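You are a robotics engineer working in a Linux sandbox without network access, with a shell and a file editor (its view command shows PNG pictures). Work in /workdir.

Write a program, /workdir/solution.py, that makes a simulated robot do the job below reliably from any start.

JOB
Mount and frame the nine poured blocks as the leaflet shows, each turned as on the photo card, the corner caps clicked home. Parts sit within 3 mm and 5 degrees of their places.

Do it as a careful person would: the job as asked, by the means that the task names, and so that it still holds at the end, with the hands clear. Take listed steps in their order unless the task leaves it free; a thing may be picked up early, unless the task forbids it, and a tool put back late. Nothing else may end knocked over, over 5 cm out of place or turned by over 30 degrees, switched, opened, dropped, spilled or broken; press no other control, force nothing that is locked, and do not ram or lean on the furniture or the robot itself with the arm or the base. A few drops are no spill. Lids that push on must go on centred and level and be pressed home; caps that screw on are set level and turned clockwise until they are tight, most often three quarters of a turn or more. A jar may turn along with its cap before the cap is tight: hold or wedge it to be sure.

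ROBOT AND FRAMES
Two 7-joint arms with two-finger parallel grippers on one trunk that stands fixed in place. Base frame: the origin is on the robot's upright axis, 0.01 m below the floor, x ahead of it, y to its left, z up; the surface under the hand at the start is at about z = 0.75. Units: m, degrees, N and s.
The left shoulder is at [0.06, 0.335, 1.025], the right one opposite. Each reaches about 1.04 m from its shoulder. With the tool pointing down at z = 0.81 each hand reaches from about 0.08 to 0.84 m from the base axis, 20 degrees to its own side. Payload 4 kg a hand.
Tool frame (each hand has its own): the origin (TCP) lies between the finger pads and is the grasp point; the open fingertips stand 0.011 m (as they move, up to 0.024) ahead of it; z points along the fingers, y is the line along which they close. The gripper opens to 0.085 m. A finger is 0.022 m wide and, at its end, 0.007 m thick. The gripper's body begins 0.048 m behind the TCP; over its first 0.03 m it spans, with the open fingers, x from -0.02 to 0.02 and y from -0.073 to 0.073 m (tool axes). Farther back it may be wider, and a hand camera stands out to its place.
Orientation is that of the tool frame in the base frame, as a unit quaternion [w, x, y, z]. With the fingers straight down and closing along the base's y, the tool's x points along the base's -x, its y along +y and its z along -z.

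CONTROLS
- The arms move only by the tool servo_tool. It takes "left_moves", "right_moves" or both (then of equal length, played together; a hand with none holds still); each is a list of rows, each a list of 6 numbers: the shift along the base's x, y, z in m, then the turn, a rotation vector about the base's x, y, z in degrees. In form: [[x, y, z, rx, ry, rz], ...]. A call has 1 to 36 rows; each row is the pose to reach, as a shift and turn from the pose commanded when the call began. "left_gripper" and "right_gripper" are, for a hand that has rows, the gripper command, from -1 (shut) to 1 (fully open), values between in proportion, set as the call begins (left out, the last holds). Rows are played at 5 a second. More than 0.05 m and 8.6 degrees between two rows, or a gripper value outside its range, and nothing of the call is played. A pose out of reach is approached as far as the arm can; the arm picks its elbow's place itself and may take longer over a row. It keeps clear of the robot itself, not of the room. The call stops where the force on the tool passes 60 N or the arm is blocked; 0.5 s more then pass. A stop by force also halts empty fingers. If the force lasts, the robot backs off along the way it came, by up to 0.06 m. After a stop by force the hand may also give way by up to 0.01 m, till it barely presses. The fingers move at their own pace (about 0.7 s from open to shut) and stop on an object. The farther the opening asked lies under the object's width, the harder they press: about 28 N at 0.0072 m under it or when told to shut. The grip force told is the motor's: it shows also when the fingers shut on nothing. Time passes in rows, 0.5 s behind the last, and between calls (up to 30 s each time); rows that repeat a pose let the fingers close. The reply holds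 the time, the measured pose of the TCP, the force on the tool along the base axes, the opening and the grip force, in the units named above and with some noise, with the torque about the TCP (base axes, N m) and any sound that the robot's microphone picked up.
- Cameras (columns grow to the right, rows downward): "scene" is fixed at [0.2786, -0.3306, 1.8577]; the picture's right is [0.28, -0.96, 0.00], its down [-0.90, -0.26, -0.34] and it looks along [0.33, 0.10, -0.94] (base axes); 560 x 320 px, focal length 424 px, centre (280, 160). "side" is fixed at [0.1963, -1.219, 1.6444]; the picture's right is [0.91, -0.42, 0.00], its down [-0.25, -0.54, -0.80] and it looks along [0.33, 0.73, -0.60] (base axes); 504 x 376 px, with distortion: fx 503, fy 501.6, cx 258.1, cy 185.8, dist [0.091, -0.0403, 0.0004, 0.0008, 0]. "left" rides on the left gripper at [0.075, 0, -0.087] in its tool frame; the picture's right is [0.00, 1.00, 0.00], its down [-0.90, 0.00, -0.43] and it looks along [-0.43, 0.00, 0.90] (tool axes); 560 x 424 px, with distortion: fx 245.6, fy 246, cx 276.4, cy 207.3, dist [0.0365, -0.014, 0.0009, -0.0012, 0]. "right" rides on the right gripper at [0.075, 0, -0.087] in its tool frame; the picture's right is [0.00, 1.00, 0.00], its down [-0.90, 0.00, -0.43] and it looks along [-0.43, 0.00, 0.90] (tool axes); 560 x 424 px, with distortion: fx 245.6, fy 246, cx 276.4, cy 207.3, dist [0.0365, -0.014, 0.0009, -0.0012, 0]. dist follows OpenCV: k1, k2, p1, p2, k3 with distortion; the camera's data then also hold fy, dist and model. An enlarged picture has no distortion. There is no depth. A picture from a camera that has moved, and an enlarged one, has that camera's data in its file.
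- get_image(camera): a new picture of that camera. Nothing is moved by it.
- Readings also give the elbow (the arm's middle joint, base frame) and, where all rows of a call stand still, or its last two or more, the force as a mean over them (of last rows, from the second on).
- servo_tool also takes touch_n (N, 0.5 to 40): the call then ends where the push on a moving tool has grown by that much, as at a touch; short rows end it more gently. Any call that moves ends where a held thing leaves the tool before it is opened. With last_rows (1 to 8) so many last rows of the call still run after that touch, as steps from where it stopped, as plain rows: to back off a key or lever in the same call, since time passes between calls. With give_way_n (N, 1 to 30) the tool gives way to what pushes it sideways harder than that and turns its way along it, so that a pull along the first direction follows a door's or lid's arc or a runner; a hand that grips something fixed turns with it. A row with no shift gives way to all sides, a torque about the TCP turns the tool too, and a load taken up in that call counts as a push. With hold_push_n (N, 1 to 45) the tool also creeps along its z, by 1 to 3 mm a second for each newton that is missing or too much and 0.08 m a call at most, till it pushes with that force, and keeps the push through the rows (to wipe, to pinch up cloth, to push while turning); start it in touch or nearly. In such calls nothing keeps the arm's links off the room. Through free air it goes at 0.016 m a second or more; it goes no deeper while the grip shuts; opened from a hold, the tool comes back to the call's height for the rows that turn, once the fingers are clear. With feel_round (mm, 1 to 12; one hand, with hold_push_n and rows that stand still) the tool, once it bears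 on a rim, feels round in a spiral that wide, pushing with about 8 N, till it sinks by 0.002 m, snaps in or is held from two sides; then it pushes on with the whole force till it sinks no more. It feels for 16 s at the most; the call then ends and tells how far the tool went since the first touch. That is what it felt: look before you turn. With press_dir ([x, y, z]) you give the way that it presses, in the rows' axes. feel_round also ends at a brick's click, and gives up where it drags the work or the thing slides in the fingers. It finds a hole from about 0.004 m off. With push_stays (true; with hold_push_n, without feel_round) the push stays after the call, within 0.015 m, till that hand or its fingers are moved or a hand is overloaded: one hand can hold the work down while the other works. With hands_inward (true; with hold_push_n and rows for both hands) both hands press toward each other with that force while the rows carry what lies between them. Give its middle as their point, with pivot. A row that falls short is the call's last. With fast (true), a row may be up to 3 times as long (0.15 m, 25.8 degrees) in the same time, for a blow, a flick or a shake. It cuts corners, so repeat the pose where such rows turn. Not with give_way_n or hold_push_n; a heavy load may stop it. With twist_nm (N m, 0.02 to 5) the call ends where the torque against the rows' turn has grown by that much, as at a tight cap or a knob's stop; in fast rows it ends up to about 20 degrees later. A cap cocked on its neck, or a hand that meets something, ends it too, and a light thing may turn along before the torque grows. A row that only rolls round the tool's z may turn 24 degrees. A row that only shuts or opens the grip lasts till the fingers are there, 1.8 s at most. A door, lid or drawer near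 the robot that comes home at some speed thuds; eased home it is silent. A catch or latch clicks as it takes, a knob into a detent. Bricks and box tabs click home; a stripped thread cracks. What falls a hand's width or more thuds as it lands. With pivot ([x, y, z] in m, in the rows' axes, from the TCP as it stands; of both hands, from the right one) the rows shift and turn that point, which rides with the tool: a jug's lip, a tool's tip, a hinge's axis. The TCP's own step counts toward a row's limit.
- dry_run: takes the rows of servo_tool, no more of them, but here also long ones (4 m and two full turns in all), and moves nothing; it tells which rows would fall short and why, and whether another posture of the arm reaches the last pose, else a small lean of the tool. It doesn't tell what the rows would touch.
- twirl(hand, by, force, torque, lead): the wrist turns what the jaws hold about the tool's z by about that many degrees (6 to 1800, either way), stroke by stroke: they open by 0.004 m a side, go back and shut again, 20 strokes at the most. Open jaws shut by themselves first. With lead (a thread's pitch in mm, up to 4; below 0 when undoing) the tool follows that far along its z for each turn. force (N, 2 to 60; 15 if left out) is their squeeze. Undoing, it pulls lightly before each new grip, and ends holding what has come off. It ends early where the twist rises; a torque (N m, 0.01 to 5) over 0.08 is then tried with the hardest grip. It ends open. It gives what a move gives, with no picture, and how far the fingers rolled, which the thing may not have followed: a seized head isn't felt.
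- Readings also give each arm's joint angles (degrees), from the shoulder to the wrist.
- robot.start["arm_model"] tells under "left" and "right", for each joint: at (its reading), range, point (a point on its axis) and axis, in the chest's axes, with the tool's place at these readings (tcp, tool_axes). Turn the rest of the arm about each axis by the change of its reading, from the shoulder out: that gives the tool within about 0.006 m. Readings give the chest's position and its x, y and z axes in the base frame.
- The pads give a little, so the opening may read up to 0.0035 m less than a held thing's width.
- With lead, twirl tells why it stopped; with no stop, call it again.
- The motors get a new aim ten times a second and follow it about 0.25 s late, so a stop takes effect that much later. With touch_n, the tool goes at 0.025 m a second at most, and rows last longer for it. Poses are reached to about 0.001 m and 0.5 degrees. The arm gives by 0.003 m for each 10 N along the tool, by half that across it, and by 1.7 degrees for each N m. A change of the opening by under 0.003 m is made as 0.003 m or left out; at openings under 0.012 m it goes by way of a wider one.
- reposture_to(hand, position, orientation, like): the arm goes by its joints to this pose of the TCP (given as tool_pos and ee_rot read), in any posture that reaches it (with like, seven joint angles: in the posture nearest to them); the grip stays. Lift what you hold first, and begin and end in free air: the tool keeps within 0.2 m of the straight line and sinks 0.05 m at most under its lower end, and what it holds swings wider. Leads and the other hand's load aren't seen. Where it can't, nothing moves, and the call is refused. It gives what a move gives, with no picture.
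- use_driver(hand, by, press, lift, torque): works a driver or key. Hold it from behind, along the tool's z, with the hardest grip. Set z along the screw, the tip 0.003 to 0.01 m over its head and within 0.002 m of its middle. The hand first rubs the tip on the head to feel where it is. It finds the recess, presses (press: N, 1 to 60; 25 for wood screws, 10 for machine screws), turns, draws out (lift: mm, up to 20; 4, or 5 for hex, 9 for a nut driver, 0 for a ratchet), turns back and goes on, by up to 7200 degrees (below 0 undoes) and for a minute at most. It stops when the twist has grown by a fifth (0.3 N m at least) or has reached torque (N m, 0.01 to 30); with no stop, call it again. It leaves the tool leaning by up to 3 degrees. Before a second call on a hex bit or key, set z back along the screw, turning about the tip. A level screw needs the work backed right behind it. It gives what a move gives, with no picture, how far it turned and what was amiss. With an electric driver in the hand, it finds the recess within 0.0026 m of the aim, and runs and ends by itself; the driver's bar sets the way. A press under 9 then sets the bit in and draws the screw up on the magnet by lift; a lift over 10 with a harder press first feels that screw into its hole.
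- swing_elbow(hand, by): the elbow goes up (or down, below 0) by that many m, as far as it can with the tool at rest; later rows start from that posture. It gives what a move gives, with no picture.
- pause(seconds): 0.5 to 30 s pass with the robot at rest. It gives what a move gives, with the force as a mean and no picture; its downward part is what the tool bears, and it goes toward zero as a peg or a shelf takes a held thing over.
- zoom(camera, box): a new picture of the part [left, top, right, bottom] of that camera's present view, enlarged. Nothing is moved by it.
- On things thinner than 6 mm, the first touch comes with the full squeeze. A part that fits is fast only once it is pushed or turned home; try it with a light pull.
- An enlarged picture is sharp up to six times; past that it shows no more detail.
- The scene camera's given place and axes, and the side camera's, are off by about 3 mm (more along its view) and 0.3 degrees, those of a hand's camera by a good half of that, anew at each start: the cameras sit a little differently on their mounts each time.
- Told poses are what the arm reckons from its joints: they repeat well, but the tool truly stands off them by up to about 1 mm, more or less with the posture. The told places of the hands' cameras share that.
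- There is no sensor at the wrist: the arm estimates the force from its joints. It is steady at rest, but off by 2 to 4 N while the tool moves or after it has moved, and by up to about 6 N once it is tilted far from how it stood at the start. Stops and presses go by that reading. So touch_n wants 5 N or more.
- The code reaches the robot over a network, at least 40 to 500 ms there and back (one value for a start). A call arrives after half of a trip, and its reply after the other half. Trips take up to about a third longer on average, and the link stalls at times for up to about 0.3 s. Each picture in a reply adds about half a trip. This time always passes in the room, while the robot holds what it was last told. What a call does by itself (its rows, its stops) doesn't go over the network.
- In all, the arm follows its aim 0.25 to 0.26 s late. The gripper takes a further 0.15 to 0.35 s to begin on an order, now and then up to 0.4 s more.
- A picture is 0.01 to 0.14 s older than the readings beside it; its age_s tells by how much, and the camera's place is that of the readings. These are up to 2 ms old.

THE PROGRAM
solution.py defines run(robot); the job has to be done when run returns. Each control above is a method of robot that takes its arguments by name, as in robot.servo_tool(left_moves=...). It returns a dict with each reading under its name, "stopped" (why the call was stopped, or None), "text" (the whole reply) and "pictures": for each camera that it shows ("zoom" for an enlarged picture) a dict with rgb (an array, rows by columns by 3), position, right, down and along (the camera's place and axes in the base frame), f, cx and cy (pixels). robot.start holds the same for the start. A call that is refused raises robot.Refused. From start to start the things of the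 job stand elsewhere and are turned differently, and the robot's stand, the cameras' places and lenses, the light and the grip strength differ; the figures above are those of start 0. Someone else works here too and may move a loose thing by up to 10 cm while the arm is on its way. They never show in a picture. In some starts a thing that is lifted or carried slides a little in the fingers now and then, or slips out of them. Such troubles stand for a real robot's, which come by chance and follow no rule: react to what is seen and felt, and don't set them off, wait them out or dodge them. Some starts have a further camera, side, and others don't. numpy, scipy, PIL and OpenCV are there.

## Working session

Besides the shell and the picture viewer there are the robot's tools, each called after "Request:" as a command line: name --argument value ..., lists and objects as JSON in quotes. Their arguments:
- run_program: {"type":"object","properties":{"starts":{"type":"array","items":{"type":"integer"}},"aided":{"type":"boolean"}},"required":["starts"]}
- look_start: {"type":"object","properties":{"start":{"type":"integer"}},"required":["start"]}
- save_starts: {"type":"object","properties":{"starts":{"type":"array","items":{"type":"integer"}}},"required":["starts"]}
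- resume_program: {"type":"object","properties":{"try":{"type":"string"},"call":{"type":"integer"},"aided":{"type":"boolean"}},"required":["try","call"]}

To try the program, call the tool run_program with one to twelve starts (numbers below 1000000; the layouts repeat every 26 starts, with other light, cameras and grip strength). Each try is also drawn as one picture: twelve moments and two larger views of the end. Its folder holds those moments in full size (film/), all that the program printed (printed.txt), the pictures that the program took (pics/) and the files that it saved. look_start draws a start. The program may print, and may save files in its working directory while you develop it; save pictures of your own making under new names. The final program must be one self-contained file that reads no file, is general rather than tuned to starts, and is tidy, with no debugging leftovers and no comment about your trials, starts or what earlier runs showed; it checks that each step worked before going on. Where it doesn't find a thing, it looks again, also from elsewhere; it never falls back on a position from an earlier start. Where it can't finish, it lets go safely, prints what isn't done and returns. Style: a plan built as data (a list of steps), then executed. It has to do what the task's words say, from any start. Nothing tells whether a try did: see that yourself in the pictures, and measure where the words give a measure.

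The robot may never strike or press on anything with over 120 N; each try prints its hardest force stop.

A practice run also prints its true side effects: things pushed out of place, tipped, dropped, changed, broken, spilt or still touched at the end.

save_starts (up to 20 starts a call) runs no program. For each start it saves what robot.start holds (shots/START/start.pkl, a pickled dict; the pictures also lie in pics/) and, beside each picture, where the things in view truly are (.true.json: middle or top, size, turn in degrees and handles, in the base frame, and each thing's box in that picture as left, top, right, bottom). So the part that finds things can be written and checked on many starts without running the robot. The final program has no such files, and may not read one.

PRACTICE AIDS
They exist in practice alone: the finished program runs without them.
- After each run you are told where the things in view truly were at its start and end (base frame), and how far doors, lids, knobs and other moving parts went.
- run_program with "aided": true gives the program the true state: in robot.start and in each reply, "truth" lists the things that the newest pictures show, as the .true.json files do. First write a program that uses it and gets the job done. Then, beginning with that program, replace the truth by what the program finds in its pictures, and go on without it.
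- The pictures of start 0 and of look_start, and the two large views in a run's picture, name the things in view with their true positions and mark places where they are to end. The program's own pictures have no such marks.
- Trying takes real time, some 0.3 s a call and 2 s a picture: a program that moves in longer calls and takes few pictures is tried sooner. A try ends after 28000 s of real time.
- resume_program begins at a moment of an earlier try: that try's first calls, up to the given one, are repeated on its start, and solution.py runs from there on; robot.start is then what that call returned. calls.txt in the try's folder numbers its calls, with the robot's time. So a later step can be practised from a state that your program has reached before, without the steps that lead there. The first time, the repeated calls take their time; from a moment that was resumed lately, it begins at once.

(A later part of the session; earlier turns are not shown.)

```bash
cd /workdir && cat src/p3_rig.py src/p4_plan.py
```

```text
# ---------------------------------------------------------------- the arms

class Rig:
    """The robot's controls in terms of absolute poses."""

    def __init__(self, robot):
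        self.robot = robot
        self.reply = robot.start
        self.aim = {hand: self.pose(hand) for hand in HANDS}    # the commanded poses, which rows start from
        self.correction = {hand: np.eye(4) for hand in HANDS}
        self.lens = {hand: robot.start["pictures"].get(hand) or robot.get_image(camera=hand)["pictures"][hand]
                     for hand in HANDS}

    def pose(self, hand):
        w, x, y, z = self.reply[hand + "_ee_rot"]
        return frame(self.reply[hand + "_tool_pos"], rotation=Rotation.from_quat([x, y, z, w]).as_matrix())

    def opening(self, hand):
        return float(np.clip(self.reply[hand + "_width"], 0, FULL_OPENING))

    def force(self, hand):
        return np.array(self.reply[hand + "_wrist_force"], float)

    def wound_up(self, hand):
        """Whether the arm has drifted far from its working posture."""
        angles = self.reply[hand + "_joint angles"]
        return abs(angles[2]) > 60 or abs(angles[4]) > 100 or angles[5] < 0 or max(map(abs, angles)) > 170

    def play(self, hand, poses, opening=None, **options):
        """Plays one row for each pose; tells why they were stopped, if they were."""
        start = self.aim[hand]
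        if opening is not None:
            options[hand + "_gripper"] = float(np.clip(2 * opening / FULL_OPENING - 1, -1, 1))
        options[hand + "_moves"] = [np.r_[(pose - start)[:3, 3], np.degrees(to_twist(pose @ inverse(start))[3:])].tolist()
                                    for pose in poses]
        self.reply = self.robot.servo_tool(**options)
        stopped = self.reply["stopped"] or next((name for name in self.reply if "out of reach" in name), None)
        self.aim[hand] = poses[-1]
        if stopped:
            here = self.pose(hand)
            line = between(hand, [start, *poses], 0.0002) if "touch_n" in options else [here]
            self.aim[hand] = min(line, key=lambda pose: np.linalg.norm((pose - here)[:3, 3]))
        return stopped

    def rest(self, hand, rows=3, opening=None, **options):
        return self.play(hand, [self.aim[hand]] * rows, opening, **options)

    def move(self, hand, *poses, opening=None, step=0.04, rest=0, **options):
        """Goes through the poses; tells why it was stopped, if it was."""
        path = between(hand, [self.aim[hand], *poses], step)
        path += path[-1:] * rest
        for first in range(0, len(path), 36):
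            stopped = self.play(hand, path[first:first + 36], opening, **options)
            if stopped:
                return stopped
        return None

    def glide(self, hand, *poses, **options):
        """A move that comes to rest in free air, where the arm's wandering about its aim can be averaged."""
        stopped = self.move(hand, *poses, rest=3, **options)
        error = to_twist(inverse(self.aim[hand]) @ self.pose(hand))
        usual = np.linalg.norm(error[:3]) < 0.002 and np.linalg.norm(error[3:]) < 0.02
        self.aim[hand] = self.aim[hand] @ from_twist(error * (0.25 if usual else 1.0))
        return stopped

    def lift(self, hand, by, step=0.008):
        return self.glide(hand, shifted(self.aim[hand], UP * by), step=step)

    def lower(self, hand, by, force, step=0.001):
        return self.move(hand, shifted(self.aim[hand], -UP * by), step=step, rest=1, touch_n=force)

    def unfold(self, hand):
        """Brings the arm into its working posture: elbow up, the wrist in the middle of its range."""
        for x, y, z in ((0.46, 0.38, 1.05), (0.46, 0.3, 1.1), (0.4, 0.45, 1.12), (0.52, 0.25, 1.05)):
            position = [x, y * SIDE[hand], z]
            try:
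                self.reply = self.robot.reposture_to(hand=hand, position=position, orientation=[0, 1, 0, 0],
                                                     like=[0, 15, 0, 90, 0, 75, 0])
                self.aim[hand] = self.pose(hand)
                if not self.reply["stopped"]:
                    return
            except self.robot.Refused:
                shift = np.array(position) - self.aim[hand][:3, 3]
                self.play(hand, [shifted(self.aim[hand], shift * part) for part in np.linspace(0.05, 1, 20)])
        raise Trouble(f"the {hand} arm can't take its working posture")

    def view(self, hand, points=None):
        """A picture of the hand's camera, enlarged round the points if any are given."""
        tool = self.pose(hand)
        whole = dict(self.lens[hand])
        camera = tool @ CAMERA_MOUNT
        whole.update(position=camera[:3, 3], right=camera[:3, 0], down=camera[:3, 1], along=camera[:3, 2])
        size, part = np.array(whole["rgb"].shape[1::-1], float), 1.0
        if points is not None:
            pixels = np.clip(View(whole, tool, 0.0, self.correction[hand]).project(points), 0, size)
            part = max(((np.ptp(pixels, axis=0) + 12) / size).max(), 0.2)
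        if part > 0.85:
            picture = self.robot.get_image(camera=hand)["pictures"][hand]
        else:
            half = part * size / 2
            middle = np.clip((pixels.min(0) + pixels.max(0)) / 2, half, size - half)
            box = [int(round(value)) for value in np.r_[middle - half, middle + half]]
            picture = self.robot.zoom(camera=hand, box=box)["pictures"]["zoom"]
        return View(picture, tool, self.opening(hand), self.correction[hand])


def camera_pose(hand, point, yaw, lean, distance, ahead=12.0):
    """A tool pose whose camera sees point clear of the fingers, leaning less or drawn in if need be."""
    for lean in np.arange(lean, -26, -3):
        turn = tool_pose([0, 0, 0], yaw, lean)
        camera = turn @ CAMERA_MOUNT
        sight = camera[:3, :3] @ [0, -np.sin(np.radians(ahead)), np.cos(np.radians(ahead))]
        pose = shifted(turn, point - distance * sight - camera[:3, 3])
        if wrist_angles(hand, pose)[0] > LEAST_BEND + 3:
            break
    return within_reach(hand, pose)


def within_reach(hand, pose):
    """The pose, moved toward or away from the shoulder till the arm can take it."""
    outward = unit((wrist_of(pose) - SHOULDER[hand]) * [1, 1, 0])
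    shifts = np.array(sorted(np.arange(-100, 101) * 0.003, key=abs))
    poses = np.tile(pose, (len(shifts), 1, 1))
    poses[:, :3, 3] += shifts[:, None] * outward
    fine = ((stretch(hand, poses) < REACH) & (wrist_angles(hand, poses)[0] > LEAST_BEND)
            & ((wrist_of(poses) - SHOULDER[hand]) @ outward > 0.27))
    return poses[fine.argmax()]


def between(hand, poses, step, turn=8.0):
    """Evenly spaced poses through the given ones, never turning the wrist across the end of its range."""
    numbers, path = [tool_numbers(hand, pose) for pose in poses], []
    for here, there in zip(numbers, numbers[1:]):
        count = int(max(np.linalg.norm((there - here)[:3]) / step, abs((there - here)[3:]).sum() / turn)) + 1
        path += [tool_pose(row[:3], *row[3:]) for row in np.linspace(here, there, count + 1)[1:]]
    return path


# ---------------------------------------------------------------- room to move

@dataclass(eq=False)
class Part:
    kind: str
    pose: np.ndarray
    tile: int = None
    quality: float = 0.0        # how well it was seen; zero if it has gone astray
    flat: bool = True           # whether it lies flat on the table
    seat: np.ndarray = None     # its pose on the board, once it is mounted

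    def corners(self, margin=0.0, pose=None):
        half = SIZE[self.kind] / 2
        return apply(self.pose if pose is None else pose, CORNERS * (half + margin) + UP * half)

    def boxes(self, margin=0.0):
        return [(self.pose @ pose, half + margin) for pose, half in solids(self.kind)]


def underside(size, margin=0.0, spacing=0.005):
    xs, ys = (np.linspace(-half, half, int(2 * half / spacing) + 2) for half in size[:2] / 2 + margin)
    return grid(xs, ys).reshape(-1, 3)


def hand_points(opening):
    """Points all over the outside of the gripper, its camera and the wrist, in the tool frame."""
    def slab(xs, ys, zs):
        return np.array(list(itertools.product(xs, ys, zs)))
    y, z = opening / 2, fingertip(opening)
    half = [slab(np.linspace(-0.011, 0.011, 5), (y, y + 0.007 + 0.3 * back), [z - back])
            for back in (0, 0.005, 0.01, 0.016, 0.024, 0.034)]
    half += [slab((-0.0135, 0, 0.0135), (y, y + 0.012, y + 0.025), [z - 0.04]),
             slab((-0.02, 0.02), (y, y + 0.018, y + 0.035), [z - 0.05]),
             slab((-0.02, 0.02), (0.03, 0.073), (-0.065, -0.1)),
             slab((-0.045, 0.045), (0, 0.04), (-0.08, -0.14, -0.22)),
             slab((0.06, 0.1), (0, 0.025), (-0.08, -0.12))]
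    return np.vstack(half + [points * [1, -1, 1] for points in half])


class Terrain:
    """Heights above the table, on a grid."""

    CELL, ORIGIN, SHAPE = 0.001, np.array([0.1, -0.95]), (1150, 1900)

    def __init__(self, heights):
        self.heights = heights

    @classmethod
    def from_views(cls, views, table, loose, back):
        """What is neither bare table nor within a loose outline; at the back it rises like a leaning card."""
        coarse = 4
        points = grid(*(cls.ORIGIN[k] + np.arange(coarse / 2, cls.SHAPE[k], coarse) * cls.CELL for k in (0, 1)), table)
        bare = np.zeros(points.shape[:2], np.uint8)
        for view in views:
            colours, seen = view.sample(points)
            bare |= ndimage.binary_opening(seen & looks_bare(*np.moveaxis(tones(colours) - table_tone(view), -1, 0)))
        for corners in loose:
            cv2.fillConvexPoly(bare, cv2.convexHull(cls.cells(corners)[:, ::-1] // coarse), 1)
        labels, _ = ndimage.label(bare)
        taken = ndimage.binary_opening(labels != np.bincount(labels[labels > 0]).argmax(), np.ones((6, 6)))
        labels, _ = ndimage.label(taken & (points[..., 0] > back))
        standing = np.isin(labels, labels[-1][labels[-1] > 0])
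        depth = np.zeros(bare.shape, np.float32)
        for row in range(1, len(depth)):
            depth[row] = (depth[row - 1] + coarse * cls.CELL) * standing[row]
        heights = np.maximum(0.03 * taken, ndimage.maximum_filter(np.minimum(2 * depth + 0.02 * standing, 0.32), 5))
        return cls(cv2.resize(np.float32(heights), cls.SHAPE[::-1], interpolation=cv2.INTER_NEAREST))

    @classmethod
    def cells(cls, points):
        return np.clip(np.round((points[..., :2] - cls.ORIGIN) / cls.CELL), 0, np.array(cls.SHAPE) - 1).astype(np.int32)

    def with_boxes(self, boxes, table):
        heights = np.zeros_like(self.heights)
        for corners in sorted((apply(pose, CORNERS * half) for pose, half in boxes), key=lambda c: c[:, 2].max()):
            cv2.fillConvexPoly(heights, cv2.convexHull(self.cells(corners)[:, ::-1]), corners[:, 2].max() - table)
        return Terrain(np.maximum(heights, self.heights))

    def widened(self, margin):
        width = 2 * round(margin / self.CELL) + 1
        shape = cv2.MORPH_ELLIPSE if width < 20 else cv2.MORPH_RECT
        return Terrain(cv2.dilate(self.heights, cv2.getStructuringElement(shape, (width, width))))

    def under(self, points):
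        cells = self.cells(points)
        return self.heights[cells[..., 0], cells[..., 1]]

    def clearance(self, poses, points, table):
        """For each pose, the least height of its points over whatever stands on the table."""
        world = points @ np.swapaxes(poses[..., :3, :3], -1, -2) + poses[..., None, :3, 3]
        below = self.under(world)
        return np.where(below > 0, world[..., 2] - table - below, 1.0).min(-1)


# ---------------------------------------------------------------- grasps

LEANS = range(-20, 50, 5)
TURNS = {"block": 90, "long rail": 180, "short rail": 180, "cap": 15}
FINGER_GAP = {"block": 0.0055, "long rail": 0.0025, "short rail": 0.0025, "cap": 0.002}


def finger_pose(point, yaw, lean, opening):
    """The tool pose that puts the middle of the fingertips' lowest edge at point."""
    turn = tool_pose([0, 0, 0], yaw, lean)
    return shifted(turn, point - apply(turn, [-0.011 if lean >= 0 else 0.011, 0, fingertip(opening)]))


def grasp_pose(kind, turn, lean):
    """The tool's pose in the part's frame, with the pads' patch of contact centred on the part."""
    length, width, height = SIZE[kind]
    pose = finger_pose(UP * FINGER_GAP[kind], 0, lean, width)
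    pad = apply(pose, grid(np.linspace(-0.011, 0.011, 23), fingertip(width) - np.linspace(0, 0.03, 31))[..., [0, 2, 1]])
    along = -pad[pad[..., 2] < (CAP_RIM if kind == "cap" else height), 0].mean()
    if "rail" in kind:      # forward of its middle, so that the camera sees the hole at its end
        camera = pose @ CAMERA_MOUNT
        limit = camera[:3, :3] @ [0, -0.75, 1]
        along = max(along, length / 2 - camera[0, 3] + (camera[2, 3] - height) * limit[0] / limit[2] - 0.004)
    return frame(yaw=turn) @ shifted(pose, [along, 0, 0])


GRASPS = {kind: np.array([grasp_pose(kind, turn, lean) for turn in range(0, 360, step) for lean in LEANS])
          for kind, step in TURNS.items()}


def strain(hand, poses, spare=0.002):
    """How awkward tool poses are for an arm; infinite where they are out of its reach."""
    lean = np.degrees(np.arccos(np.clip(-poses[..., 2, 2], -1, 1)))
    bend, twist = wrist_angles(hand, poses)
    cost = ((lean / 35) ** 2 + (twist / 135) ** 4 + (np.maximum(stretch(hand, poses) - 0.67, 0) / 0.05) ** 2
            + (np.maximum(30 - bend, 0) / 15) ** 2)
    return np.where(reachable(hand, poses, spare), cost, np.inf)


def strains(kind, poses, spare=0.002):
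    """The strain of each grasp on a part at each of the poses: (poses, hands, grasps)."""
    tools = np.asarray(poses)[:, None] @ GRASPS[kind]
    return np.stack([strain(hand, tools, spare) for hand in HANDS], axis=1)


def seatings(kind, seat):
    """The poses on the board that count as this seat."""
    return [seat @ frame(yaw=turn) for turn in range(0, 360, 360 if kind == "block" else TURNS[kind])]


@dataclass
class Transfer:
    hand: str
    grasp: np.ndarray
    opening: float
    seat: np.ndarray = None     # where it goes on the board, or else
    stop: np.ndarray = None     # where it is set down to be taken anew
```

```bash
cd /workdir && cat src/p5_bench.py src/p2_card.py
```

```text
# ---------------------------------------------------------------- what is where

LYING = [0.008, 0.008, 0.0006, 0.2, 0.2, 10]
STILL = [0.0015, 0.0015, 0.0004, 0.2, 0.2, 1]
TUMBLED = [0.008, 0.008, 0.012, 12, 12, 10]


class Bench:
    """Knows the things on the table, looks for them, and moves the hands about above them."""

    def __init__(self, robot):
        self.rig = Rig(robot)
        self.table = NOMINAL_TABLE
        self.level = dict.fromkeys(HANDS, NOMINAL_TABLE)    # the table's height as each arm reckons it
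        self.board = self.photo = self.tiles = None
        self.parts = []
        self.fixtures = Terrain(np.zeros(Terrain.SHAPE, np.float32))
        self.hand = HANDS[0]                                # the hand at work; the other one is parked
        self.held = self.in_hand = None

    # -- state

    def tool(self):
        return self.rig.pose(self.hand)

    def set_board(self, pose):
        self.board = frame(pose[:3, 3], yaw_of(pose))
        for part in self.parts:
            if part.seat is not None:
                part.pose = self.board @ part.seat

    def loose(self, kind=None, tile=None):
        return [part for part in self.parts
                if part.seat is None and part is not self.held and kind in (None, part.kind) and tile in (None, part.tile)]

    def empty_pockets(self):
        return sorted(set(range(9)) - {part.tile for part in self.parts if part.seat is not None})

    def blockers(self, *but):
        if self.held is not None:
            self.held.pose = self.tool() @ self.in_hand
        return [box for part in self.parts if part not in but and part.quality for box in part.boxes(0.0012)]

    def terrain(self, but=None):
        boxes = [box for part in self.parts if part not in (but, self.held) for box in part.boxes()]
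        if self.board is not None:
            boxes.append((self.board @ frame(UP * BOARD / 2), BOARD / 2))
            boxes.append((self.board @ frame([BOARD[0] / 2 + 0.01, 0, 0.004]), np.array([0.014, 0.016, 0.004])))
            boxes += [(self.board @ frame(pin + UP * PIN_TOP / 2), np.array([PIN_RADIUS, PIN_RADIUS, PIN_TOP / 2]))
                      for pin in PINS]
        return self.fixtures.with_boxes(boxes, self.table)

    # -- getting about

    def travel(self, goal, opening=None):
        """Takes the hand to goal; an empty one first puts its arm's posture right if that has drifted."""
        if self.held is None and self.rig.wound_up(self.hand):
            with contextlib.suppress(Trouble):
                self.cross(tool_pose([0.46, 0.38 * SIDE[self.hand], 1.05], 0))
            if self.tool()[2, 3] < 1.0:
                self.rig.lift(self.hand, 0.12, 0.03)
            self.rig.unfold(self.hand)
        self.cross(goal, opening)

    def cross(self, goal, opening=None):
        """Up, across and down to goal, high enough for the hand and its load to clear everything."""
        hand, start = self.hand, self.rig.aim[self.hand]
        points = hand_points(max(self.rig.opening(hand), opening or 0))
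        if self.held is not None:
            points = np.vstack([points, apply(self.in_hand, underside(SIZE[self.held.kind]))])
        terrain = self.terrain().widened(0.008)
        lowest = self.table + 0.012 + max(pose[2, 3] - apply(pose, points)[:, 2].min() for pose in (start, goal))
        ways = sorted(itertools.product(np.arange(0, 0.36, 0.006), (0, 0.06, 0.12, 0.2)), key=lambda w: w[0] + 0.7 * w[1])
        for rise, back in ways:
            ends = [at_height(pose, max(pose[2, 3], lowest + rise)) for pose in (start, goal)]
            corners = [ends[0]] + [shifted(pose, [-back, 0, 0]) for pose in ends if back] + [ends[1]]
            way = [within_reach(hand, pose) for pose in ends[:1] + between(hand, corners, 0.012, 2.5)]
            if terrain.clearance(np.array(way), points, self.table).min() > 0.009:
                break
        else:
            raise Trouble("there is no free way for the hand")
        stopped = way[0][2, 3] - start[2, 3] > 0.002 and self.rig.move(hand, way[0], step=0.015)
        stopped = stopped or self.rig.glide(hand, *way[::3 if self.held is None else 2], way[-1], way[-1], goal,
                                            opening=opening, step=0.04 if self.held is None else 0.025)
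        self.check_grip()
        if stopped:
            raise Trouble(f"the arm was stopped on its way: {stopped}")

    def check_grip(self):
        if self.held is not None and self.rig.opening(self.hand) < SIZE[self.held.kind][1] - 0.006:
            self.held.pose = self.tool() @ self.in_hand
            self.held.quality, self.held = 0.0, None
            raise Trouble("it slipped out of the fingers")

    def park(self):
        self.travel(tool_pose([0.33, 0.56 * SIDE[self.hand], 1.06], 20 * SIDE[self.hand]))

    def use(self, hand):
        if hand != self.hand:
            self.park()
            self.hand = hand

    def nearer_hand(self, point):
        """The hand at work, unless the other one is much better placed for point."""
        return min(HANDS, key=lambda hand: max(np.linalg.norm((point - SHOULDER[hand])[:2]), 0.78) - 0.02 * (hand == self.hand))

    def look_at(self, point, distance, turn=0.0, lean=25.0, opening=0.0):
        """Takes the camera to where it sees point, staying clear of whatever stands on the table."""
        pose = camera_pose(self.hand, point, bearing(self.hand, point) + turn, lean, distance)
        terrain = self.terrain().widened(0.02)
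        for _ in range(20):
            if terrain.clearance(pose, hand_points(FULL_OPENING), self.table) > 0.03:
                break
            pose = within_reach(self.hand, shifted(pose, [-0.02, 0, 0.005]))
        self.travel(pose, opening if self.held is None else None)

    # -- the board and the card

    def fit_board(self, views, pose, slack, reaches, by_rails=True):
        """Mounted rails hide the board's edges, but stand for them only within the play of their holes."""
        mounted = [part for part in self.parts if part.seat is not None and "rail" in part.kind and by_rails]
        empty, rails = self.empty_pockets(), [part.seat[:3, 3] for part in mounted]
        blockers = self.blockers(*mounted) + [(pose @ inverse(self.board) @ box, half)
                                              for part in mounted for box, half in part.boxes(-0.001)]
        return fit_outline(views, pose, lambda eye: board_outline(eye, empty, rails), slack, reaches, blockers=blockers)

    def find_board(self):
        """Finds the board from high up, then from straight above, and tells its hanger's side."""
        places = [np.array([x, y, self.table]) for x, y in ((0.62, -0.08), (0.62, 0.15), (0.5, -0.3), (0.45, 0.0))]
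        for place in ([] if self.board is None else [self.board[:3, 3]]) + places:
            self.look_at(place, 0.43, -bearing(self.hand, place) / 2)
            score, rough = spot_board(self.rig.view(self.hand), self.table, self.empty_pockets())
            if score < 0.3:
                continue
            self.look_at(rough[:3, 3], 0.38, -bearing(self.hand, rough[:3, 3]) - 80 * SIDE[self.hand], 20)
            view, options = self.rig.view(self.hand), []
            rough = spot_board(view, self.table, self.empty_pockets())[1]
            for turn in (0, 90, 180, 270):
                self.set_board(rough @ frame(yaw=turn))
                fit = self.fit_board([view], self.board, [0.01, 0.01, 0.015, 0.2, 0.2, 3], (0.008, 0.006, 0.004, 0.002))
                hanger = hanger_evidence(view, fit.pose) or 0.0
                if fit.good(0.6, 60) and hanger > 0.1:
                    options.append((fit.share + hanger, turn, fit.pose))
            if options:
                return self.set_board(max(options)[2])
        raise Trouble("the backing board isn't to be seen")

    def find_card(self):
        """Reads the photo card's tiles."""
        for hand, y, turn in (("right", -0.3, 0), ("right", -0.45, 0), ("right", -0.15, -15), ("right", 0, 0),
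                              ("left", 0.15, 0), ("left", 0.4, 0)):
            self.use(hand)
            self.travel(tool_pose([0.6, self.board[1, 3] + y, 1.12], turn, 48), FULL_OPENING)
            self.photo = locate_photo(self.rig.view(hand))
            if self.photo is not None:
                self.tiles = read_photo(self.rig.view(hand, apply(self.photo, CORNERS * [0.14, 0.14, 0])), self.photo)
                if self.tiles is not None:
                    return
        raise Trouble("the photo card isn't to be seen")

    def calibrate_hand(self, hand):
        """Feels the board's height and learns from several views of it how the hand's camera sits."""
        self.use(hand)
        spots = apply(self.board, [[x, y, BOARD[2]] for x in (-0.106, 0.106) for y in (-0.04, 0.04)])
        poses = np.array([finger_pose(spot, yaw_of(self.board) + turn, lean, 0.0)
                          for spot in spots for turn in (90, -90) for lean in LEANS])
        pose = poses[strain(hand, poses).argmin()]
        self.travel(shifted(pose, UP * 0.03), 0.0)
        self.rig.lower(hand, 0.018, 8, 0.005)
        if not self.rig.lower(hand, 0.026, 6):
            raise Trouble("the board can't be felt")
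        self.rig.rest(hand)
        tips = apply(self.tool(), [[x, 0, fingertip(0.0)] for x in (-0.011, 0.011)])
        board = at_height(self.board, tips[:, 2].min() - BOARD[2])
        if abs(board[2, 3] - self.board[2, 3]) > 0.01:
            raise Trouble("the board isn't as high as it looks")
        views, fits = [], []
        for turn, lean, distance in ((-75, 20, 0.22), (0, 0, 0.19), (0, 22, 0.32), (75, 15, 0.21), (90, 38, 0.23)):
            self.look_at(board[:3, 3], distance, turn, lean)
            view = self.rig.view(hand)
            fit = self.fit_board([view], board, [0.01] * 3 + [2] * 3, (0.007, 0.004, 0.002, 0.001))
            if fit.good(0.7, 100):
                views.append(view)
                fits.append(fit)
        if len(views) < 4:
            raise Trouble("the board isn't where it was")
        self.rig.correction[hand], board = calibrate(views, fits, board)
        for view in views:
            view.correct(self.rig.correction[hand])
            if apart(self.fit_board([view], board, LYING, (0.007, 0.002)).pose, board) > 0.0012:
                raise Trouble("the views of the board don't agree")
        self.table = self.level[hand] = board[2, 3]
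        self.set_board(board)

    # -- the loose parts

    def recognise(self, view, kinds, near=None, rise=None):
        """The loose parts of these kinds that a view shows: flat on the table, or else askew about rise above it."""
        area = {} if near is None else {"centre": near, "radius": 0.26 if rise is None or "block" not in kinds else 0.12}
        floor, slack, found = self.level[self.hand] + (rise or 0), LYING if rise is None else TUMBLED, []
        if "block" in kinds:
            tiles = {number: self.tiles[number] for number in self.empty_pockets()}
            for _, tile, pose in spot_blocks(Overhead(view, floor + SIZE["block"][2], **area), tiles)[:30] if tiles else []:
                pose, likeness = match_block(view, pose, tiles[tile], slack)
                fit = fit_part([view], "block", pose, slack, (0.002, 0.001)) if likeness > 0.8 else Fit(pose)
                if fit.share > 0.5:
                    found.append(Part("block", fit.pose, tile, likeness * fit.share))
        overhead = Overhead(view, floor + 0.0065, **area)
        if any("rail" in kind for kind in kinds):
            for _, pose in spot_rails(overhead)[:12]:
                quality, kind, pose = identify_rail(view, at_height(pose, floor), slack)
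                if quality > 0.6:
                    found.append(Part(kind, pose, None, quality))
        if "cap" in kinds:
            for score, pose in spot_caps(overhead, rise is None)[:12]:
                fit = fit_part([view], "cap", at_height(pose, floor), slack, (0.004, 0.002))
                if score > 0.3 and fit.good(0.7):
                    found.append(Part("cap", fit.pose, None, min(2 * score, 0.8) * fit.share))
        card = [(self.photo, np.array([0.17, 0.14, 0.002]))]
        mounted = [part for part in self.parts if part.seat is not None]
        return [dataclasses.replace(part, flat=rise is None) for part in found
                if (rise is not None or not self.over_board(part.pose))
                and not any(other.kind == part.kind and apart(other.pose, part.pose) < 0.008 for other in mounted)
                and not hidden(view.eye, part.pose[None, :3, 3], card)[0]]

    def over_board(self, pose, margin=0.0):
        return (abs(apply(inverse(self.board), pose[:3, 3])[:2]) < BOARD[:2] / 2 + margin).all()

    def take_stock(self, sightings):
        """Updates the list of loose parts; fresh sightings go before what was known."""
        known = self.loose()
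        kept = [part for part in self.parts if part not in known]
        fresh = []
        for part in sorted(sightings, key=lambda part: -part.quality) + sorted(known, key=lambda part: -part.quality):
            alike = [other for other in kept + fresh if (other.kind, other.tile) == (part.kind, part.tile)]
            crowded = any((abs(apply(inverse(other.pose), part.pose[:3, 3])[:2]) < SIZE[other.kind][:2] / 2 + 0.005).all()
                          for other in fresh)
            if len(alike) < {"block": 1, "cap": 4}.get(part.kind, 2) and not crowded:
                fresh.append(part)
        self.parts = kept + fresh

    def survey(self, shift=0.0):
        """Looks over the whole table with both hands."""
        views, sightings = [], []
        for hand in sorted(HANDS, key=lambda hand: hand != self.hand):
            self.use(hand)
            for x, y, lean in ((0.62, 0.43, 32), (0.62, 0.13, 32), (0.45, 0.13, 22), (0.45, 0.43, 22)):
                self.travel(within_reach(hand, tool_pose([x - shift, (y - shift) * SIDE[hand], 1.03], 0, lean)), 0.0)
                views.append(self.rig.view(hand))
                sightings += self.recognise(views[-1], SIZE)
        self.take_stock(sightings)
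        outlines = [part.corners(0.012) for part in self.parts] + [apply(self.board, CORNERS * (BOARD / 2 + 0.02))]
        self.fixtures = Terrain.from_views(views, self.table, outlines, apply(self.photo, [-PHOTO / 2, 0, 0])[0] - 0.12)

    def measure(self, view, part, pose, tight, wide):
        """A close fit of a part: within the tight slack of its expected pose, unless a wide one fits much better."""
        def fit(start, slack, reaches):
            return fit_part([view], part.kind, start, slack, reaches, blockers)

        blockers = self.blockers(part) + [(self.board @ frame(UP * BOARD / 2), BOARD / 2 - 0.001)]
        close = max((fit(pose, tight, reaches) for reaches in ((0.0012, 0.0008), (0.003, 0.0015, 0.0008))),
                    key=lambda option: option.share)
        if close.share > 0.9:
            return close
        spread = np.r_[wide[:3], np.radians(wide[3:])]
        starts = [pose @ from_twist(sign * row) for row in np.diag(spread)[np.array(wide) > [0.002] * 3 + [2] * 3]
                  for sign in (-1, 1)] + [pose, shifted(pose, -2 * UP * wide[2])]
        if part.kind == "block":
            starts.append(match_block(view, pose, self.tiles[part.tile], wide)[0])
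        best = max((fit(start, wide, (0.003, 0.002, 0.0012, 0.0008)) for start in starts),
                   key=lambda option: option.share * min(option.count, 15 + close.count))
        print("      measure", [(round(f.share, 2), f.count, (to_twist(inverse(pose) @ f.pose) * 1000).round(1).tolist()) for f in (close, best)])  #D
        return best if best.share > close.share + 0.08 else close

    def missing(self, kind, tile):
        """How many parts of a kind are neither mounted nor known to lie somewhere."""
        return COUNT[kind] - sum(bool(part.quality) for part in self.parts if (part.kind, part.tile) == (kind, tile))

    def seek(self, lost):
        """Looks round the place where a part was last."""
        point, missing = at_height(lost.pose, self.table)[:3, 3], self.missing(lost.kind, lost.tile)
        self.use(self.nearer_hand(point))
        for distance, turn in ((0.3, 0), (0.26, 60), (0.26, -60), (0.4, 0)):
            self.look_at(point, distance, turn)
            view = self.rig.view(self.hand)
            self.take_stock(self.recognise(view, SIZE, point))
            if self.missing(lost.kind, lost.tile) >= missing:
                self.take_stock([part for rise in (0.004, 0.016, 0.03) for part in self.recognise(view, [lost.kind], point, rise)
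                                 if (part.kind, part.tile) == (lost.kind, lost.tile)
                                 and all(apart(part.pose, other.pose) > 0.01 for other in self.loose() if other.quality)])
            if self.missing(lost.kind, lost.tile) < missing:
                return
        self.parts = [part for part in self.parts if part is not lost]

    def find(self, kind, tile):
        """The loose parts of a kind, after looking for whatever has gone astray."""
        for lost in self.loose():
            if lost in self.parts and not lost.quality:
                self.seek(lost)
        for shift in (0.05, -0.05, 0.1):
            if not self.loose(kind, tile):
                self.survey(shift)
        if not self.loose(kind, tile):
            raise Trouble("it isn't to be seen")
        return self.loose(kind, tile)


# ---------------------------------------------------------------- the photo card

def spot_photo(view):
    """The corners (pixels, clockwise from top left) of the largest colourful four-sided patch."""
    low, high = view.rgb.min(2), view.rgb.max(2)
    hue = cv2.cvtColor(view.rgb, cv2.COLOR_RGB2HSV)[..., 0]
    vivid = (high - low > 0.45 * high) & (high > 60)
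    best, corners = 60, None
    for level in range(50, 200, 12):
        mask = cv2.morphologyEx(((low < level) & (view.free > 0)).astype(np.uint8), cv2.MORPH_OPEN, np.ones((3, 3)))
        for contour in cv2.findContours(mask, cv2.RETR_LIST, cv2.CHAIN_APPROX_SIMPLE)[0]:
            area = cv2.contourArea(contour)
            quad = cv2.approxPolyDP(cv2.convexHull(contour), 0.13 * np.sqrt(area), True)[:, 0]
            if area < 3000 or len(quad) != 4:
                continue
            inside, filled = np.zeros((2, *mask.shape), np.uint8)
            cv2.fillConvexPoly(inside, quad, 1)
            cv2.drawContours(filled, [contour], 0, 1, -1)
            likeness = (inside & filled).sum() / (inside | filled).sum()
            hues = np.sort(np.histogram(hue[(inside > 0) & vivid], 6, (0, 180))[0])
            score = hues[:4].sum() * likeness ** 8
            if likeness > 0.9 and score > best:
                quad = quad[np.argsort(heading(quad - quad.mean(0)))]
                best, corners = score, quad.astype(float)
    return corners


def photo_outline(_eye):
    return np.vstack([edge(PHOTO / 2 * (n - np.cross(UP, n)), PHOTO / 2 * (n + np.cross(UP, n)), n) for n in SIDEWAYS])


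def locate_photo(view):
    corners = spot_photo(view)
    if corners is None:
        return None
    model = PHOTO / 2 * np.array([[1.0, 1, 0], [1, -1, 0], [-1, -1, 0], [-1, 1, 0]])
    _, turn, place = cv2.solvePnP(model, view.normalised(corners), np.eye(3), None, flags=cv2.SOLVEPNP_IPPE)
    rough = view.pose @ from_twist(np.r_[place.ravel(), turn.ravel()])
    fit = fit_outline([view], rough, photo_outline, [0.03] * 3 + [10] * 3, (0.012, 0.006, 0.003))
    return fit.pose if fit.good() else None


def read_photo(view, photo):
    """The nine tiles, row by row from the hanger's side; None if the view doesn't show them all."""
    fit = fit_outline([view], photo, photo_outline, [0.01] * 3 + [3] * 3, (0.004, 0.002, 0.001))
    margin = grid(PHOTO / 2 + np.linspace(0.002, 0.006, 5), np.linspace(-0.025, 0.025, 50))
    photo = max((fit.pose @ frame(yaw=yaw) for yaw in (0, 90, 180, 270)),
                key=lambda pose: np.ptp(goldness(view.sample(apply(pose, margin))[0]).mean(0)))
    steps = ((np.arange(90) + 0.5) / 90 - 0.5) * TILE
    samples = [view.sample(apply(photo, grid(steps, steps) + pocket * [1, 1, 0] * TILE_PITCH / PITCH))
               for pocket in POCKETS]
    if not fit.good(0.8) or not all(seen.all() for _, seen in samples):
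        return None
    return [colours for colours, _ in samples]
```

```bash
cd /workdir && cat src/p6_job.py src/p7_run.py
```

```text
# ---------------------------------------------------------------- handling

ENTRY = {"block": POCKET_DEPTH, "long rail": PIN_TOP - BOARD[2], "short rail": PIN_TOP - BOARD[2] - 0.007,
         "cap": PIN_TOP - BOARD[2] - 0.014}     # how far above its seat a part begins to engage
HOVER = {"block": 0.042, "long rail": 0.052, "short rail": 0.052, "cap": 0.052}    # over the table


class Job(Bench):
    """The actions that the plan's steps name."""

    # -- choosing how

    def grasp_costs(self, part, poses, openings):
        """The cost of each grasp (poses, hands, grasps), and the widest opening that has room (poses, grasps)."""
        terrain = self.terrain(part)
        tight, roomy = terrain.widened(0.001), terrain.widened(0.004)
        tools = np.asarray(poses)[:, None] @ GRASPS[part.kind]
        penalty, widest = np.full(tools.shape[:2], np.inf), np.zeros(tools.shape[:2])
        for rank, opening in enumerate(openings):
            points = hand_points(opening)
            cost = np.where(tight.clearance(tools, points, self.table) < 0.0003, np.inf,
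                            0.3 * rank + 1.0 * (roomy.clearance(tools, points, self.table) < 0.0003))
            widest[cost < penalty] = opening
            penalty = np.minimum(penalty, cost)
        return strains(part.kind, poses) + penalty[:, None], widest

    def stops(self, part):
        """Poses on free stretches of the table where a part may be set down."""
        taken = self.terrain(part).widened(0.028)
        tall = Terrain(np.float32(self.fixtures.heights > 0.04)).widened(0.12)
        yaws = range(0, TURNS[part.kind], 15)
        spots = grid(np.arange(0.3, 0.8, 0.025), np.arange(-0.6, 0.6, 0.025), self.table).reshape(-1, 3)
        poses = np.array([frame(spot, yaw) for spot in spots for yaw in yaws])
        footprint = underside(SIZE[part.kind], spacing=0.03)
        return poses[(taken.clearance(poses, footprint, self.table) > 0) & (tall.clearance(poses, footprint, self.table) > 0)]

    def route(self, part, seat):
        """(cost, first transfer) of the easiest way to bring a part to its seat, with up to two stops."""
        width = SIZE[part.kind][1]
        seats = seatings(part.kind, seat)
        (first,), (openings,) = self.grasp_costs(part, [part.pose], width + np.array([0.016, 0.01, 0.005]))
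        last, _ = self.grasp_costs(part, [at_height(self.board, self.table) @ s for s in seats], [width + 0.005])
        total, stops = first + last, []
        if total.min() > 4:
            stops = self.stops(part)
        if len(stops):
            midway = strains(part.kind, stops, 0.012)
            detour = sum(np.linalg.norm((stops - end)[:, :2, 3], axis=1) for end in (part.pose, self.board @ seat))
            onward = np.full(len(stops), np.inf)
            for _ in range(2):
                finish = np.minimum(last.min(0), (midway + onward[:, None, None]).min(0))
                onward = (midway + finish).min((1, 2)) + 3 + 2 * detour
            total = np.concatenate([total, first + midway + onward[:, None, None]])
        total[:, 1 - HANDS.index(self.hand)] += 0.1
        end, hand, grasp = np.unravel_index(total.argmin(), total.shape)
        target = {"seat": seats[end]} if end < len(seats) else {"stop": stops[end - len(seats)]}
        return total.min(), Transfer(HANDS[hand], GRASPS[part.kind][grasp], openings[grasp], **target)

    # -- taking and leaving

    def confirm(self, part):
        """Measures a lying part from where the hand is; it must be where it was thought to be."""
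        view = self.rig.view(self.hand, part.corners(0.012))
        slack = np.multiply(LYING if part.flat else TUMBLED, [0.5, 0.5, 0.5, 0.7, 0.7, 0.3])
        fit = self.measure(view, part, part.pose, STILL if part.flat else slack, slack)
        print("   confirm", round(fit.share, 2), fit.count, (to_twist(inverse(part.pose) @ fit.pose) * 1000).round(1))  #D
        if not fit.good(0.6):
            part.quality = 0.0
            raise Trouble("it isn't where it was")
        part.pose = fit.pose

    def pick(self, part, transfer):
        self.use(transfer.hand)
        hand, width = self.hand, SIZE[part.kind][1]
        if part.flat:
            part.pose = at_height(part.pose, self.level[hand])
        self.travel(shifted(part.pose @ transfer.grasp, UP * 0.045), transfer.opening)
        self.confirm(part)
        target = part.pose @ transfer.grasp
        self.rig.move(hand, shifted(target, UP * 0.022), step=0.01)
        self.rig.move(hand, shifted(target, UP * 0.003), target, step=0.004, rest=2, touch_n=8)
        if self.tool()[2, 3] - target[2, 3] > 0.002:
            part.quality = 0.0
            raise Trouble("the fingers met something")
        self.rig.rest(hand, 7, width - 0.009)
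        if not -0.0045 < self.rig.opening(hand) - width < 0.002:
            part.quality = 0.0
            raise Trouble("the fingers didn't close on it")
        error = inverse(self.tool()) @ target
        self.held = part
        self.in_hand = from_twist(to_twist(error) * [1, 0, 1, 0, 1, 0]) @ inverse(transfer.grasp)
        print("   grip", self.rig.opening(hand), self.rig.reply[hand + "_grip_force"], (to_twist(error) * 1000).round(1))  #D

    def measure_held(self):
        """Measures how the part sits in the fingers; tells how far that is from what was assumed."""
        part = self.held
        view = self.rig.view(self.hand, part.corners(0.008, self.tool() @ self.in_hand))
        assumed = view.tool @ self.in_hand
        closing = abs(self.in_hand[1, :3]) > 0.4
        fit = self.measure(view, part, assumed, [0.001, 0.001, 0.0003, 0.3, 0.3, 0.5],
                           np.r_[0.0015, 0.0015, 0.004, np.where(closing, 4, 1)])
        print("   held", round(fit.share, 2), fit.count, (to_twist(inverse(assumed) @ fit.pose) * 1000).round(1))  #D
        if not fit.good(0.5, 12):
            raise Trouble("it can't be made out in the fingers")
        self.in_hand = inverse(view.tool) @ fit.pose
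        return np.linalg.norm(part.corners(pose=fit.pose) - part.corners(pose=assumed), axis=1).max()

    def release(self):
        part, hand = self.held, self.hand
        part.pose, self.held = self.tool() @ self.in_hand, None
        self.rig.play(hand, [at_height(self.rig.aim[hand], self.tool()[2, 3])] * 6, SIZE[part.kind][1] + 0.005)
        self.rig.lift(hand, 0.04)

    def set_down(self, pose):
        """Sets the held part down on the table."""
        part, pose = self.held, at_height(pose, self.level[self.hand])
        self.travel(shifted(pose @ inverse(self.in_hand), UP * 0.02))
        try:
            self.measure_held()
        except Trouble:
            part.quality = 0.0
        self.rig.move(self.hand, shifted(pose @ inverse(self.in_hand), UP * 0.008), step=0.004, touch_n=10)
        self.rig.lower(self.hand, 0.015, 6)
        self.check_grip()
        self.release()
        part.pose, part.flat = frame(np.r_[part.pose[:2, 3], pose[2, 3]], yaw_of(part.pose)), True

    def let_go(self):
        """Leaves the hand empty and above the things."""
        if self.held is not None:
            stops = self.stops(self.held)
            stops = np.concatenate([stops @ frame(yaw=turn) for turn in range(0, 360, max(TURNS[self.held.kind], 45))])
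            tools = stops @ inverse(self.in_hand)
            cost = strain(self.hand, tools) + 8 * np.linalg.norm((tools - self.tool())[:, :2, 3], axis=1)
            if np.isfinite(cost).any():
                return self.set_down(stops[cost.argmin()])
            self.rig.lower(self.hand, self.tool()[2, 3] - self.table, 6, 0.003)
            self.held.quality = 0.0
            self.release()
        elif self.tool()[2, 3] < self.table + 0.06:
            self.rig.rest(self.hand, 5, self.rig.opening(self.hand) + 0.006)
            self.rig.lift(self.hand, 0.05)

    # -- fitting

    def sight_board(self, near):
        """Measures the board from where the hand is, most closely round a point of it."""
        views = [self.rig.view(self.hand), self.rig.view(self.hand, apply(self.board, near + CORNERS * [0.03, 0.03, 0.01]))]
        fit = self.fit_board(views, self.board, [0.004, 0.004, 0.0005, 0.02, 0.02, 2], (0.005, 0.003, 0.0015, 0.0008))
        print("   board", round(fit.share, 2), fit.count, (to_twist(inverse(self.board) @ fit.pose) * 1000).round(1))  #D
        if not fit.good(0.45, 30):
            return False
        self.set_board(fit.pose)
        exact = self.fit_board(views, self.board, [0.0006, 0.0006, 0.0003, 0.02, 0.02, 0.2], (0.001, 0.0006), False)
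        print("   exact", round(exact.share, 2), exact.count, (to_twist(inverse(self.board) @ exact.pose) * 1000).round(1))  #D
        self.set_board(exact.pose)
        return True

    def hover(self, seat):
        """Holds the part beside its seat, where the camera sees both, and measures them."""
        part, hand = self.held, self.hand
        for _ in range(3):
            self.set_board(at_height(self.board, self.level[hand]))
            target = shifted(self.board @ seat @ inverse(self.in_hand), UP * (HOVER[part.kind] - seat[2, 3]))
            ahead = frame(yaw=yaw_of(target))[:3, 0]
            aside = -ahead * (0.03 + 0.0008 * tool_numbers(hand, target)[4])
            if "rail" in part.kind:
                aside = 0.026 * unit(self.board[:3, :2] @ seat[:2, 3])
                aside = aside if reachable(hand, shifted(target, aside), -0.006) else -aside
            self.travel(within_reach(hand, shifted(target, aside)))
            focus = (self.board @ seat)[:3, 3] + ahead * (SIZE[part.kind][0] - SIZE[part.kind][1]) / 2
            if self.sight_board(apply(inverse(self.board), focus)):
                return self.measure_held()
            self.find_board()
        raise Trouble("the board can't be made out")

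    def align(self, goal, height):
        """Holds the part at that height straight over its goal; tells whether it got there untouched."""
        part, limit = self.held, 0.0008 if "rail" in self.held.kind else 0.0006
        for _ in range(4):
            stopped = self.rig.glide(self.hand, shifted(goal, UP * height) @ inverse(self.in_hand), step=0.005, touch_n=8)
            self.check_grip()
            error = (part.corners(pose=self.tool() @ self.in_hand) - part.corners(pose=goal))[::2, :2]
            print("      align", (error.mean(0) * 1000).round(2), round(abs(error).max() * 1000, 2), stopped)  #D
            if stopped or np.linalg.norm(error, axis=1).max() < limit:
                break
        return not stopped and abs(error).max() < 0.002

    def height_over(self, goal):
        return (self.tool() @ self.in_hand - goal)[2, 3]

    def insert(self, seat):
        """Puts the held part into its seat; tells whether it went in."""
        part, hand = self.held, self.hand
        self.hover(seat)
        goal = self.board @ seat
        target = goal @ inverse(self.in_hand)
        room = self.terrain().clearance(target, hand_points(SIZE[part.kind][1] + 0.003), self.table)
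        if not reachable(hand, target, -0.006) or room < -0.001:
            raise Trouble("it sits badly in the fingers")
        self.rig.move(hand, shifted(target, UP * (HOVER[part.kind] - seat[2, 3])), step=0.012)
        self.check_grip()
        if self.engage(goal):
            self.rig.lower(hand, self.height_over(goal) + 0.005, 7)
            self.check_grip()
            print("   down", round(self.height_over(goal) * 1000, 1), self.rig.force(hand))  #D
            if part.kind == "cap" and self.height_over(goal) < ENTRY["cap"] - 0.0015:
                self.press()
                self.rig.view(hand, part.corners(0.02, goal))  #D
                return True
            if self.height_over(goal) > 0.0014:
                self.measure_held()
            if self.height_over(goal) < 0.0014:
                return True
        self.rig.lift(hand, ENTRY[part.kind] + 0.012, 0.004)
        self.check_grip()
        return False

    def engage(self, goal):
        """Lines the held part up over its goal, and a rail on its pins; tells whether that worked."""
        rail = "rail" in self.held.kind
        for _ in range(3):
            if not self.align(goal, ENTRY[self.held.kind] + (0.004 if rail else 0.0025)):
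                return False
            if self.measure_held() < (0.0015 if rail else 0.0008):
                break
        if rail:
            stopped = self.rig.lower(self.hand, 0.01, 7)
            self.check_grip()
            return self.measure_held() < 0.003 and not stopped
        return True

    def press(self):
        """Presses straight down, harder and harder, till there is a click; tells whether there was one."""
        for _ in range(25):
            self.rig.move(self.hand, shifted(self.rig.aim[self.hand], -UP * 0.0015), step=0.0008)
            print("      press", self.rig.aim[self.hand][2, 3].round(4), self.tool()[:3, 3], self.rig.force(self.hand), self.rig.opening(self.hand))  #D
            if "click" in self.rig.reply["text"] or self.rig.force(self.hand)[2] > 48:
                break
        clicked = "click" in self.rig.reply["text"]
        self.rig.move(self.hand, at_height(self.rig.aim[self.hand], self.tool()[2, 3]), step=0.003)
        return clicked

    def sits(self, part, seat):
        """Whether a look shows the part in its seat."""
        goal = self.board @ seat
        view = self.rig.view(self.hand, part.corners(0.012, goal))
        fit = self.measure(view, part, goal, STILL, [0.003, 0.003, 0.003, 3, 3, 2])
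        error = part.corners(pose=fit.pose) - part.corners(pose=goal)
        print("   sits", round(fit.share, 2), fit.count, (to_twist(inverse(goal) @ fit.pose) * 1000).round(1))  #D
        part.pose = fit.pose
        return fit.good(0.4) and abs(error[:, :2]).max() < 0.002 and error[:, 2].max() < 0.0025

    def slide_board(self, shift):
        """Slides the board along the table, by a block in its pocket or by the empty pocket."""
        inward = apply(inverse(self.board), [0, 0, 0])[0] > 0
        empty = (1 if inward else 7) in self.empty_pockets()
        if empty:
            point = POCKETS[1 if inward else 7] + [0.017 if inward else -0.017, 0, 0.0004]
            grasps = np.array([self.board @ finger_pose(point, 180 * inward, lean, 0.02) for lean in range(0, 25, 5)])
            stroke = shift + unit(shift) * (POCKET / 2 - 0.016)
        else:
            grasps = np.concatenate([part.pose @ GRASPS["block"] for part in self.parts
                                     if part.seat is not None and part.tile in (1, 4, 7)])
            stroke = shift + unit(shift) * 0.001
        cost = np.array([strain(hand, grasps) + strain(hand, frame(stroke) @ grasps) for hand in HANDS])
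        if not np.isfinite(cost.min()):
            raise Trouble("the board is out of reach")
        hand, grasp = np.unravel_index(cost.argmin(), cost.shape)
        self.use(HANDS[hand])
        hand, grasp = self.hand, inverse(self.board) @ grasps[grasp]
        self.set_board(at_height(self.board, self.level[hand]))
        opening = 0.02 if empty else SIZE["block"][1] + 0.007
        self.travel(shifted(self.board @ grasp, UP * 0.045), opening)
        if not self.sight_board(grasp[:3, 3] * [1, 1, 0] + UP * BOARD[2]):
            raise Trouble("the board isn't where it was")
        self.rig.move(hand, shifted(self.board @ grasp, UP * 0.02), step=0.01)
        self.rig.move(hand, self.board @ grasp, step=0.002, rest=2, touch_n=7)
        if self.tool()[2, 3] - (self.board @ grasp)[2, 3] > 0.0015:
            raise Trouble("the fingers met something")
        if not empty:
            self.rig.rest(hand, 7, SIZE["block"][1] - 0.009)
        before = self.tool()
        self.rig.move(hand, shifted(self.rig.aim[hand], stroke), step=0.004, rest=2, touch_n=25)
        self.set_board(shifted(self.board, (self.tool() - before)[:3, 3] * [1, 1, 0] - stroke + shift))
        self.rig.play(hand, [shifted(self.tool(), -unit(shift) * 0.001)] * 6, opening)
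        self.rig.lift(hand, 0.06)
        if not self.sight_board(grasp[:3, 3] * [1, 1, 0] + UP * BOARD[2]):
            self.find_board()

    # -- the steps

    def get_ready(self, _step):
        for hand in HANDS:
            self.rig.unfold(hand)
        self.hand = HANDS[1]
        self.use(HANDS[0])

    def look_round(self, _step):
        self.find_board()
        self.table = self.board[2, 3]
        self.level = dict.fromkeys(HANDS, self.table)
        self.find_card()
        self.survey()

    def tune_camera(self, step):
        try:
            self.calibrate_hand(step.hand)
        except Trouble:
            self.let_go()
            self.find_board()
            raise

    def draw_board_in(self, _step):
        """Draws the board toward the robot just as far as is needed to reach all its seats."""
        def comfortable(board, spare):
            return all(strains(step.kind, [board @ seat for seat in seatings(step.kind, step.seat)], spare).min() < 3
                       for step in make_plan() if step.kind)

        for _ in range(3):
            if comfortable(self.board, 0.008):
                return
            inward = self.board[:3, 0] * -np.sign(self.board[0, 0])
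            self.slide_board(next((inward * way for way in np.arange(0.01, 0.3, 0.005)
                                   if comfortable(shifted(self.board, inward * way), 0.018)), inward * 0.1))
        raise Trouble("the board stays out of reach")

    def mount(self, step):
        """Brings a part to its seat, taking it anew on the way where one grasp can't do it."""
        if any(part.seat is not None and apart(part.seat, step.seat) < 0.001 for part in self.parts):
            return None
        for _ in range(6):
            options = [(*self.route(part, step.seat), part) for part in self.find(step.kind, step.tile)]
            cost, transfer, part = min(options, key=lambda option: option[0] + 20 * option[2].flat)
            print("  route", round(cost, 1), transfer.hand, tool_numbers(transfer.hand, part.pose @ transfer.grasp).round(3), round(transfer.opening, 3), "stop" if transfer.seat is None else "seat")  #D
            if not np.isfinite(cost):
                raise Trouble("it can't be taken")
            self.pick(part, transfer)
            if transfer.seat is None:
                self.set_down(transfer.stop)
                continue
            if not any(self.insert(transfer.seat) for _ in range(3)):
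                raise Trouble("it doesn't go in")
            self.release()
            if not self.sits(part, transfer.seat) and part.kind != "cap":
                part.quality = 0.0
                raise Trouble("it doesn't sit right")
            part.seat = transfer.seat
            return self.set_board(self.board)
        raise Trouble("no grasp brings it to its seat")


# ---------------------------------------------------------------- the plan

@dataclass
class Step:
    name: str
    action: str
    hand: str = None
    kind: str = None
    tile: int = None
    seat: np.ndarray = None     # in the board's frame
    tries: int = 4


def make_plan():
    """The leaflet's steps: the blocks row by row, the long rails, the short rails, the caps."""
    def mount(name, kind, position, yaw=0, tile=None):
        return Step(name, "mount", kind=kind, tile=tile, seat=frame(position, yaw), tries=10)

    rows, columns = ("top", "middle", "bottom"), ("left", "middle", "right")
    plan = [Step("unfold the arms", "get_ready"), Step("find the board, the card and the parts", "look_round")]
    plan += [Step(f"calibrate the {hand} camera", "tune_camera", hand) for hand in HANDS[::-1]]
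    plan += [Step("bring the board within reach", "draw_board_in")]
    plan += [mount(f"{rows[tile // 3]} {columns[tile % 3]} block", "block", pocket, tile=tile)
             for tile, pocket in enumerate(POCKETS)]
    plan += [mount(f"{columns[1 - side]} rail", "long rail", [0, side * PIN_Y, BOARD[2]]) for side in (1, -1)]
    plan += [mount(f"{rows[1 - end]} rail", "short rail", [end * PIN_X, 0, BOARD[2]], 90) for end in (1, -1)]
    plan += [mount(f"{rows[2 * (k // 2)]} {columns[2 * (k % 2)]} cap", "cap", pin + UP * (BOARD[2] + SIZE["long rail"][2]))
             for k, pin in enumerate(PINS)]
    return plan


def carry_out(job, step, refused):
    """Tries a step till it works; tells whether it did."""
    for _ in range(step.tries):
        try:
            job.let_go()
            print(step.name, job.rig.reply["time_s"])  #D
            getattr(job, step.action)(step)
            return True
        except (Trouble, refused) as trouble:
            print(f"{step.name}: {trouble}")
    return False


def run(robot):
    job, plan = Job(robot), make_plan()
    while plan and carry_out(job, plan[0], robot.Refused):
        plan.pop(0)
    for action in (job.let_go, job.park):
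        try:
            action()
        except (Trouble, robot.Refused) as trouble:
            print(f"while clearing the hands: {trouble}")
    print("Not done: " + "; ".join(step.name for step in plan) if plan else "The picture is mounted and framed.")
```

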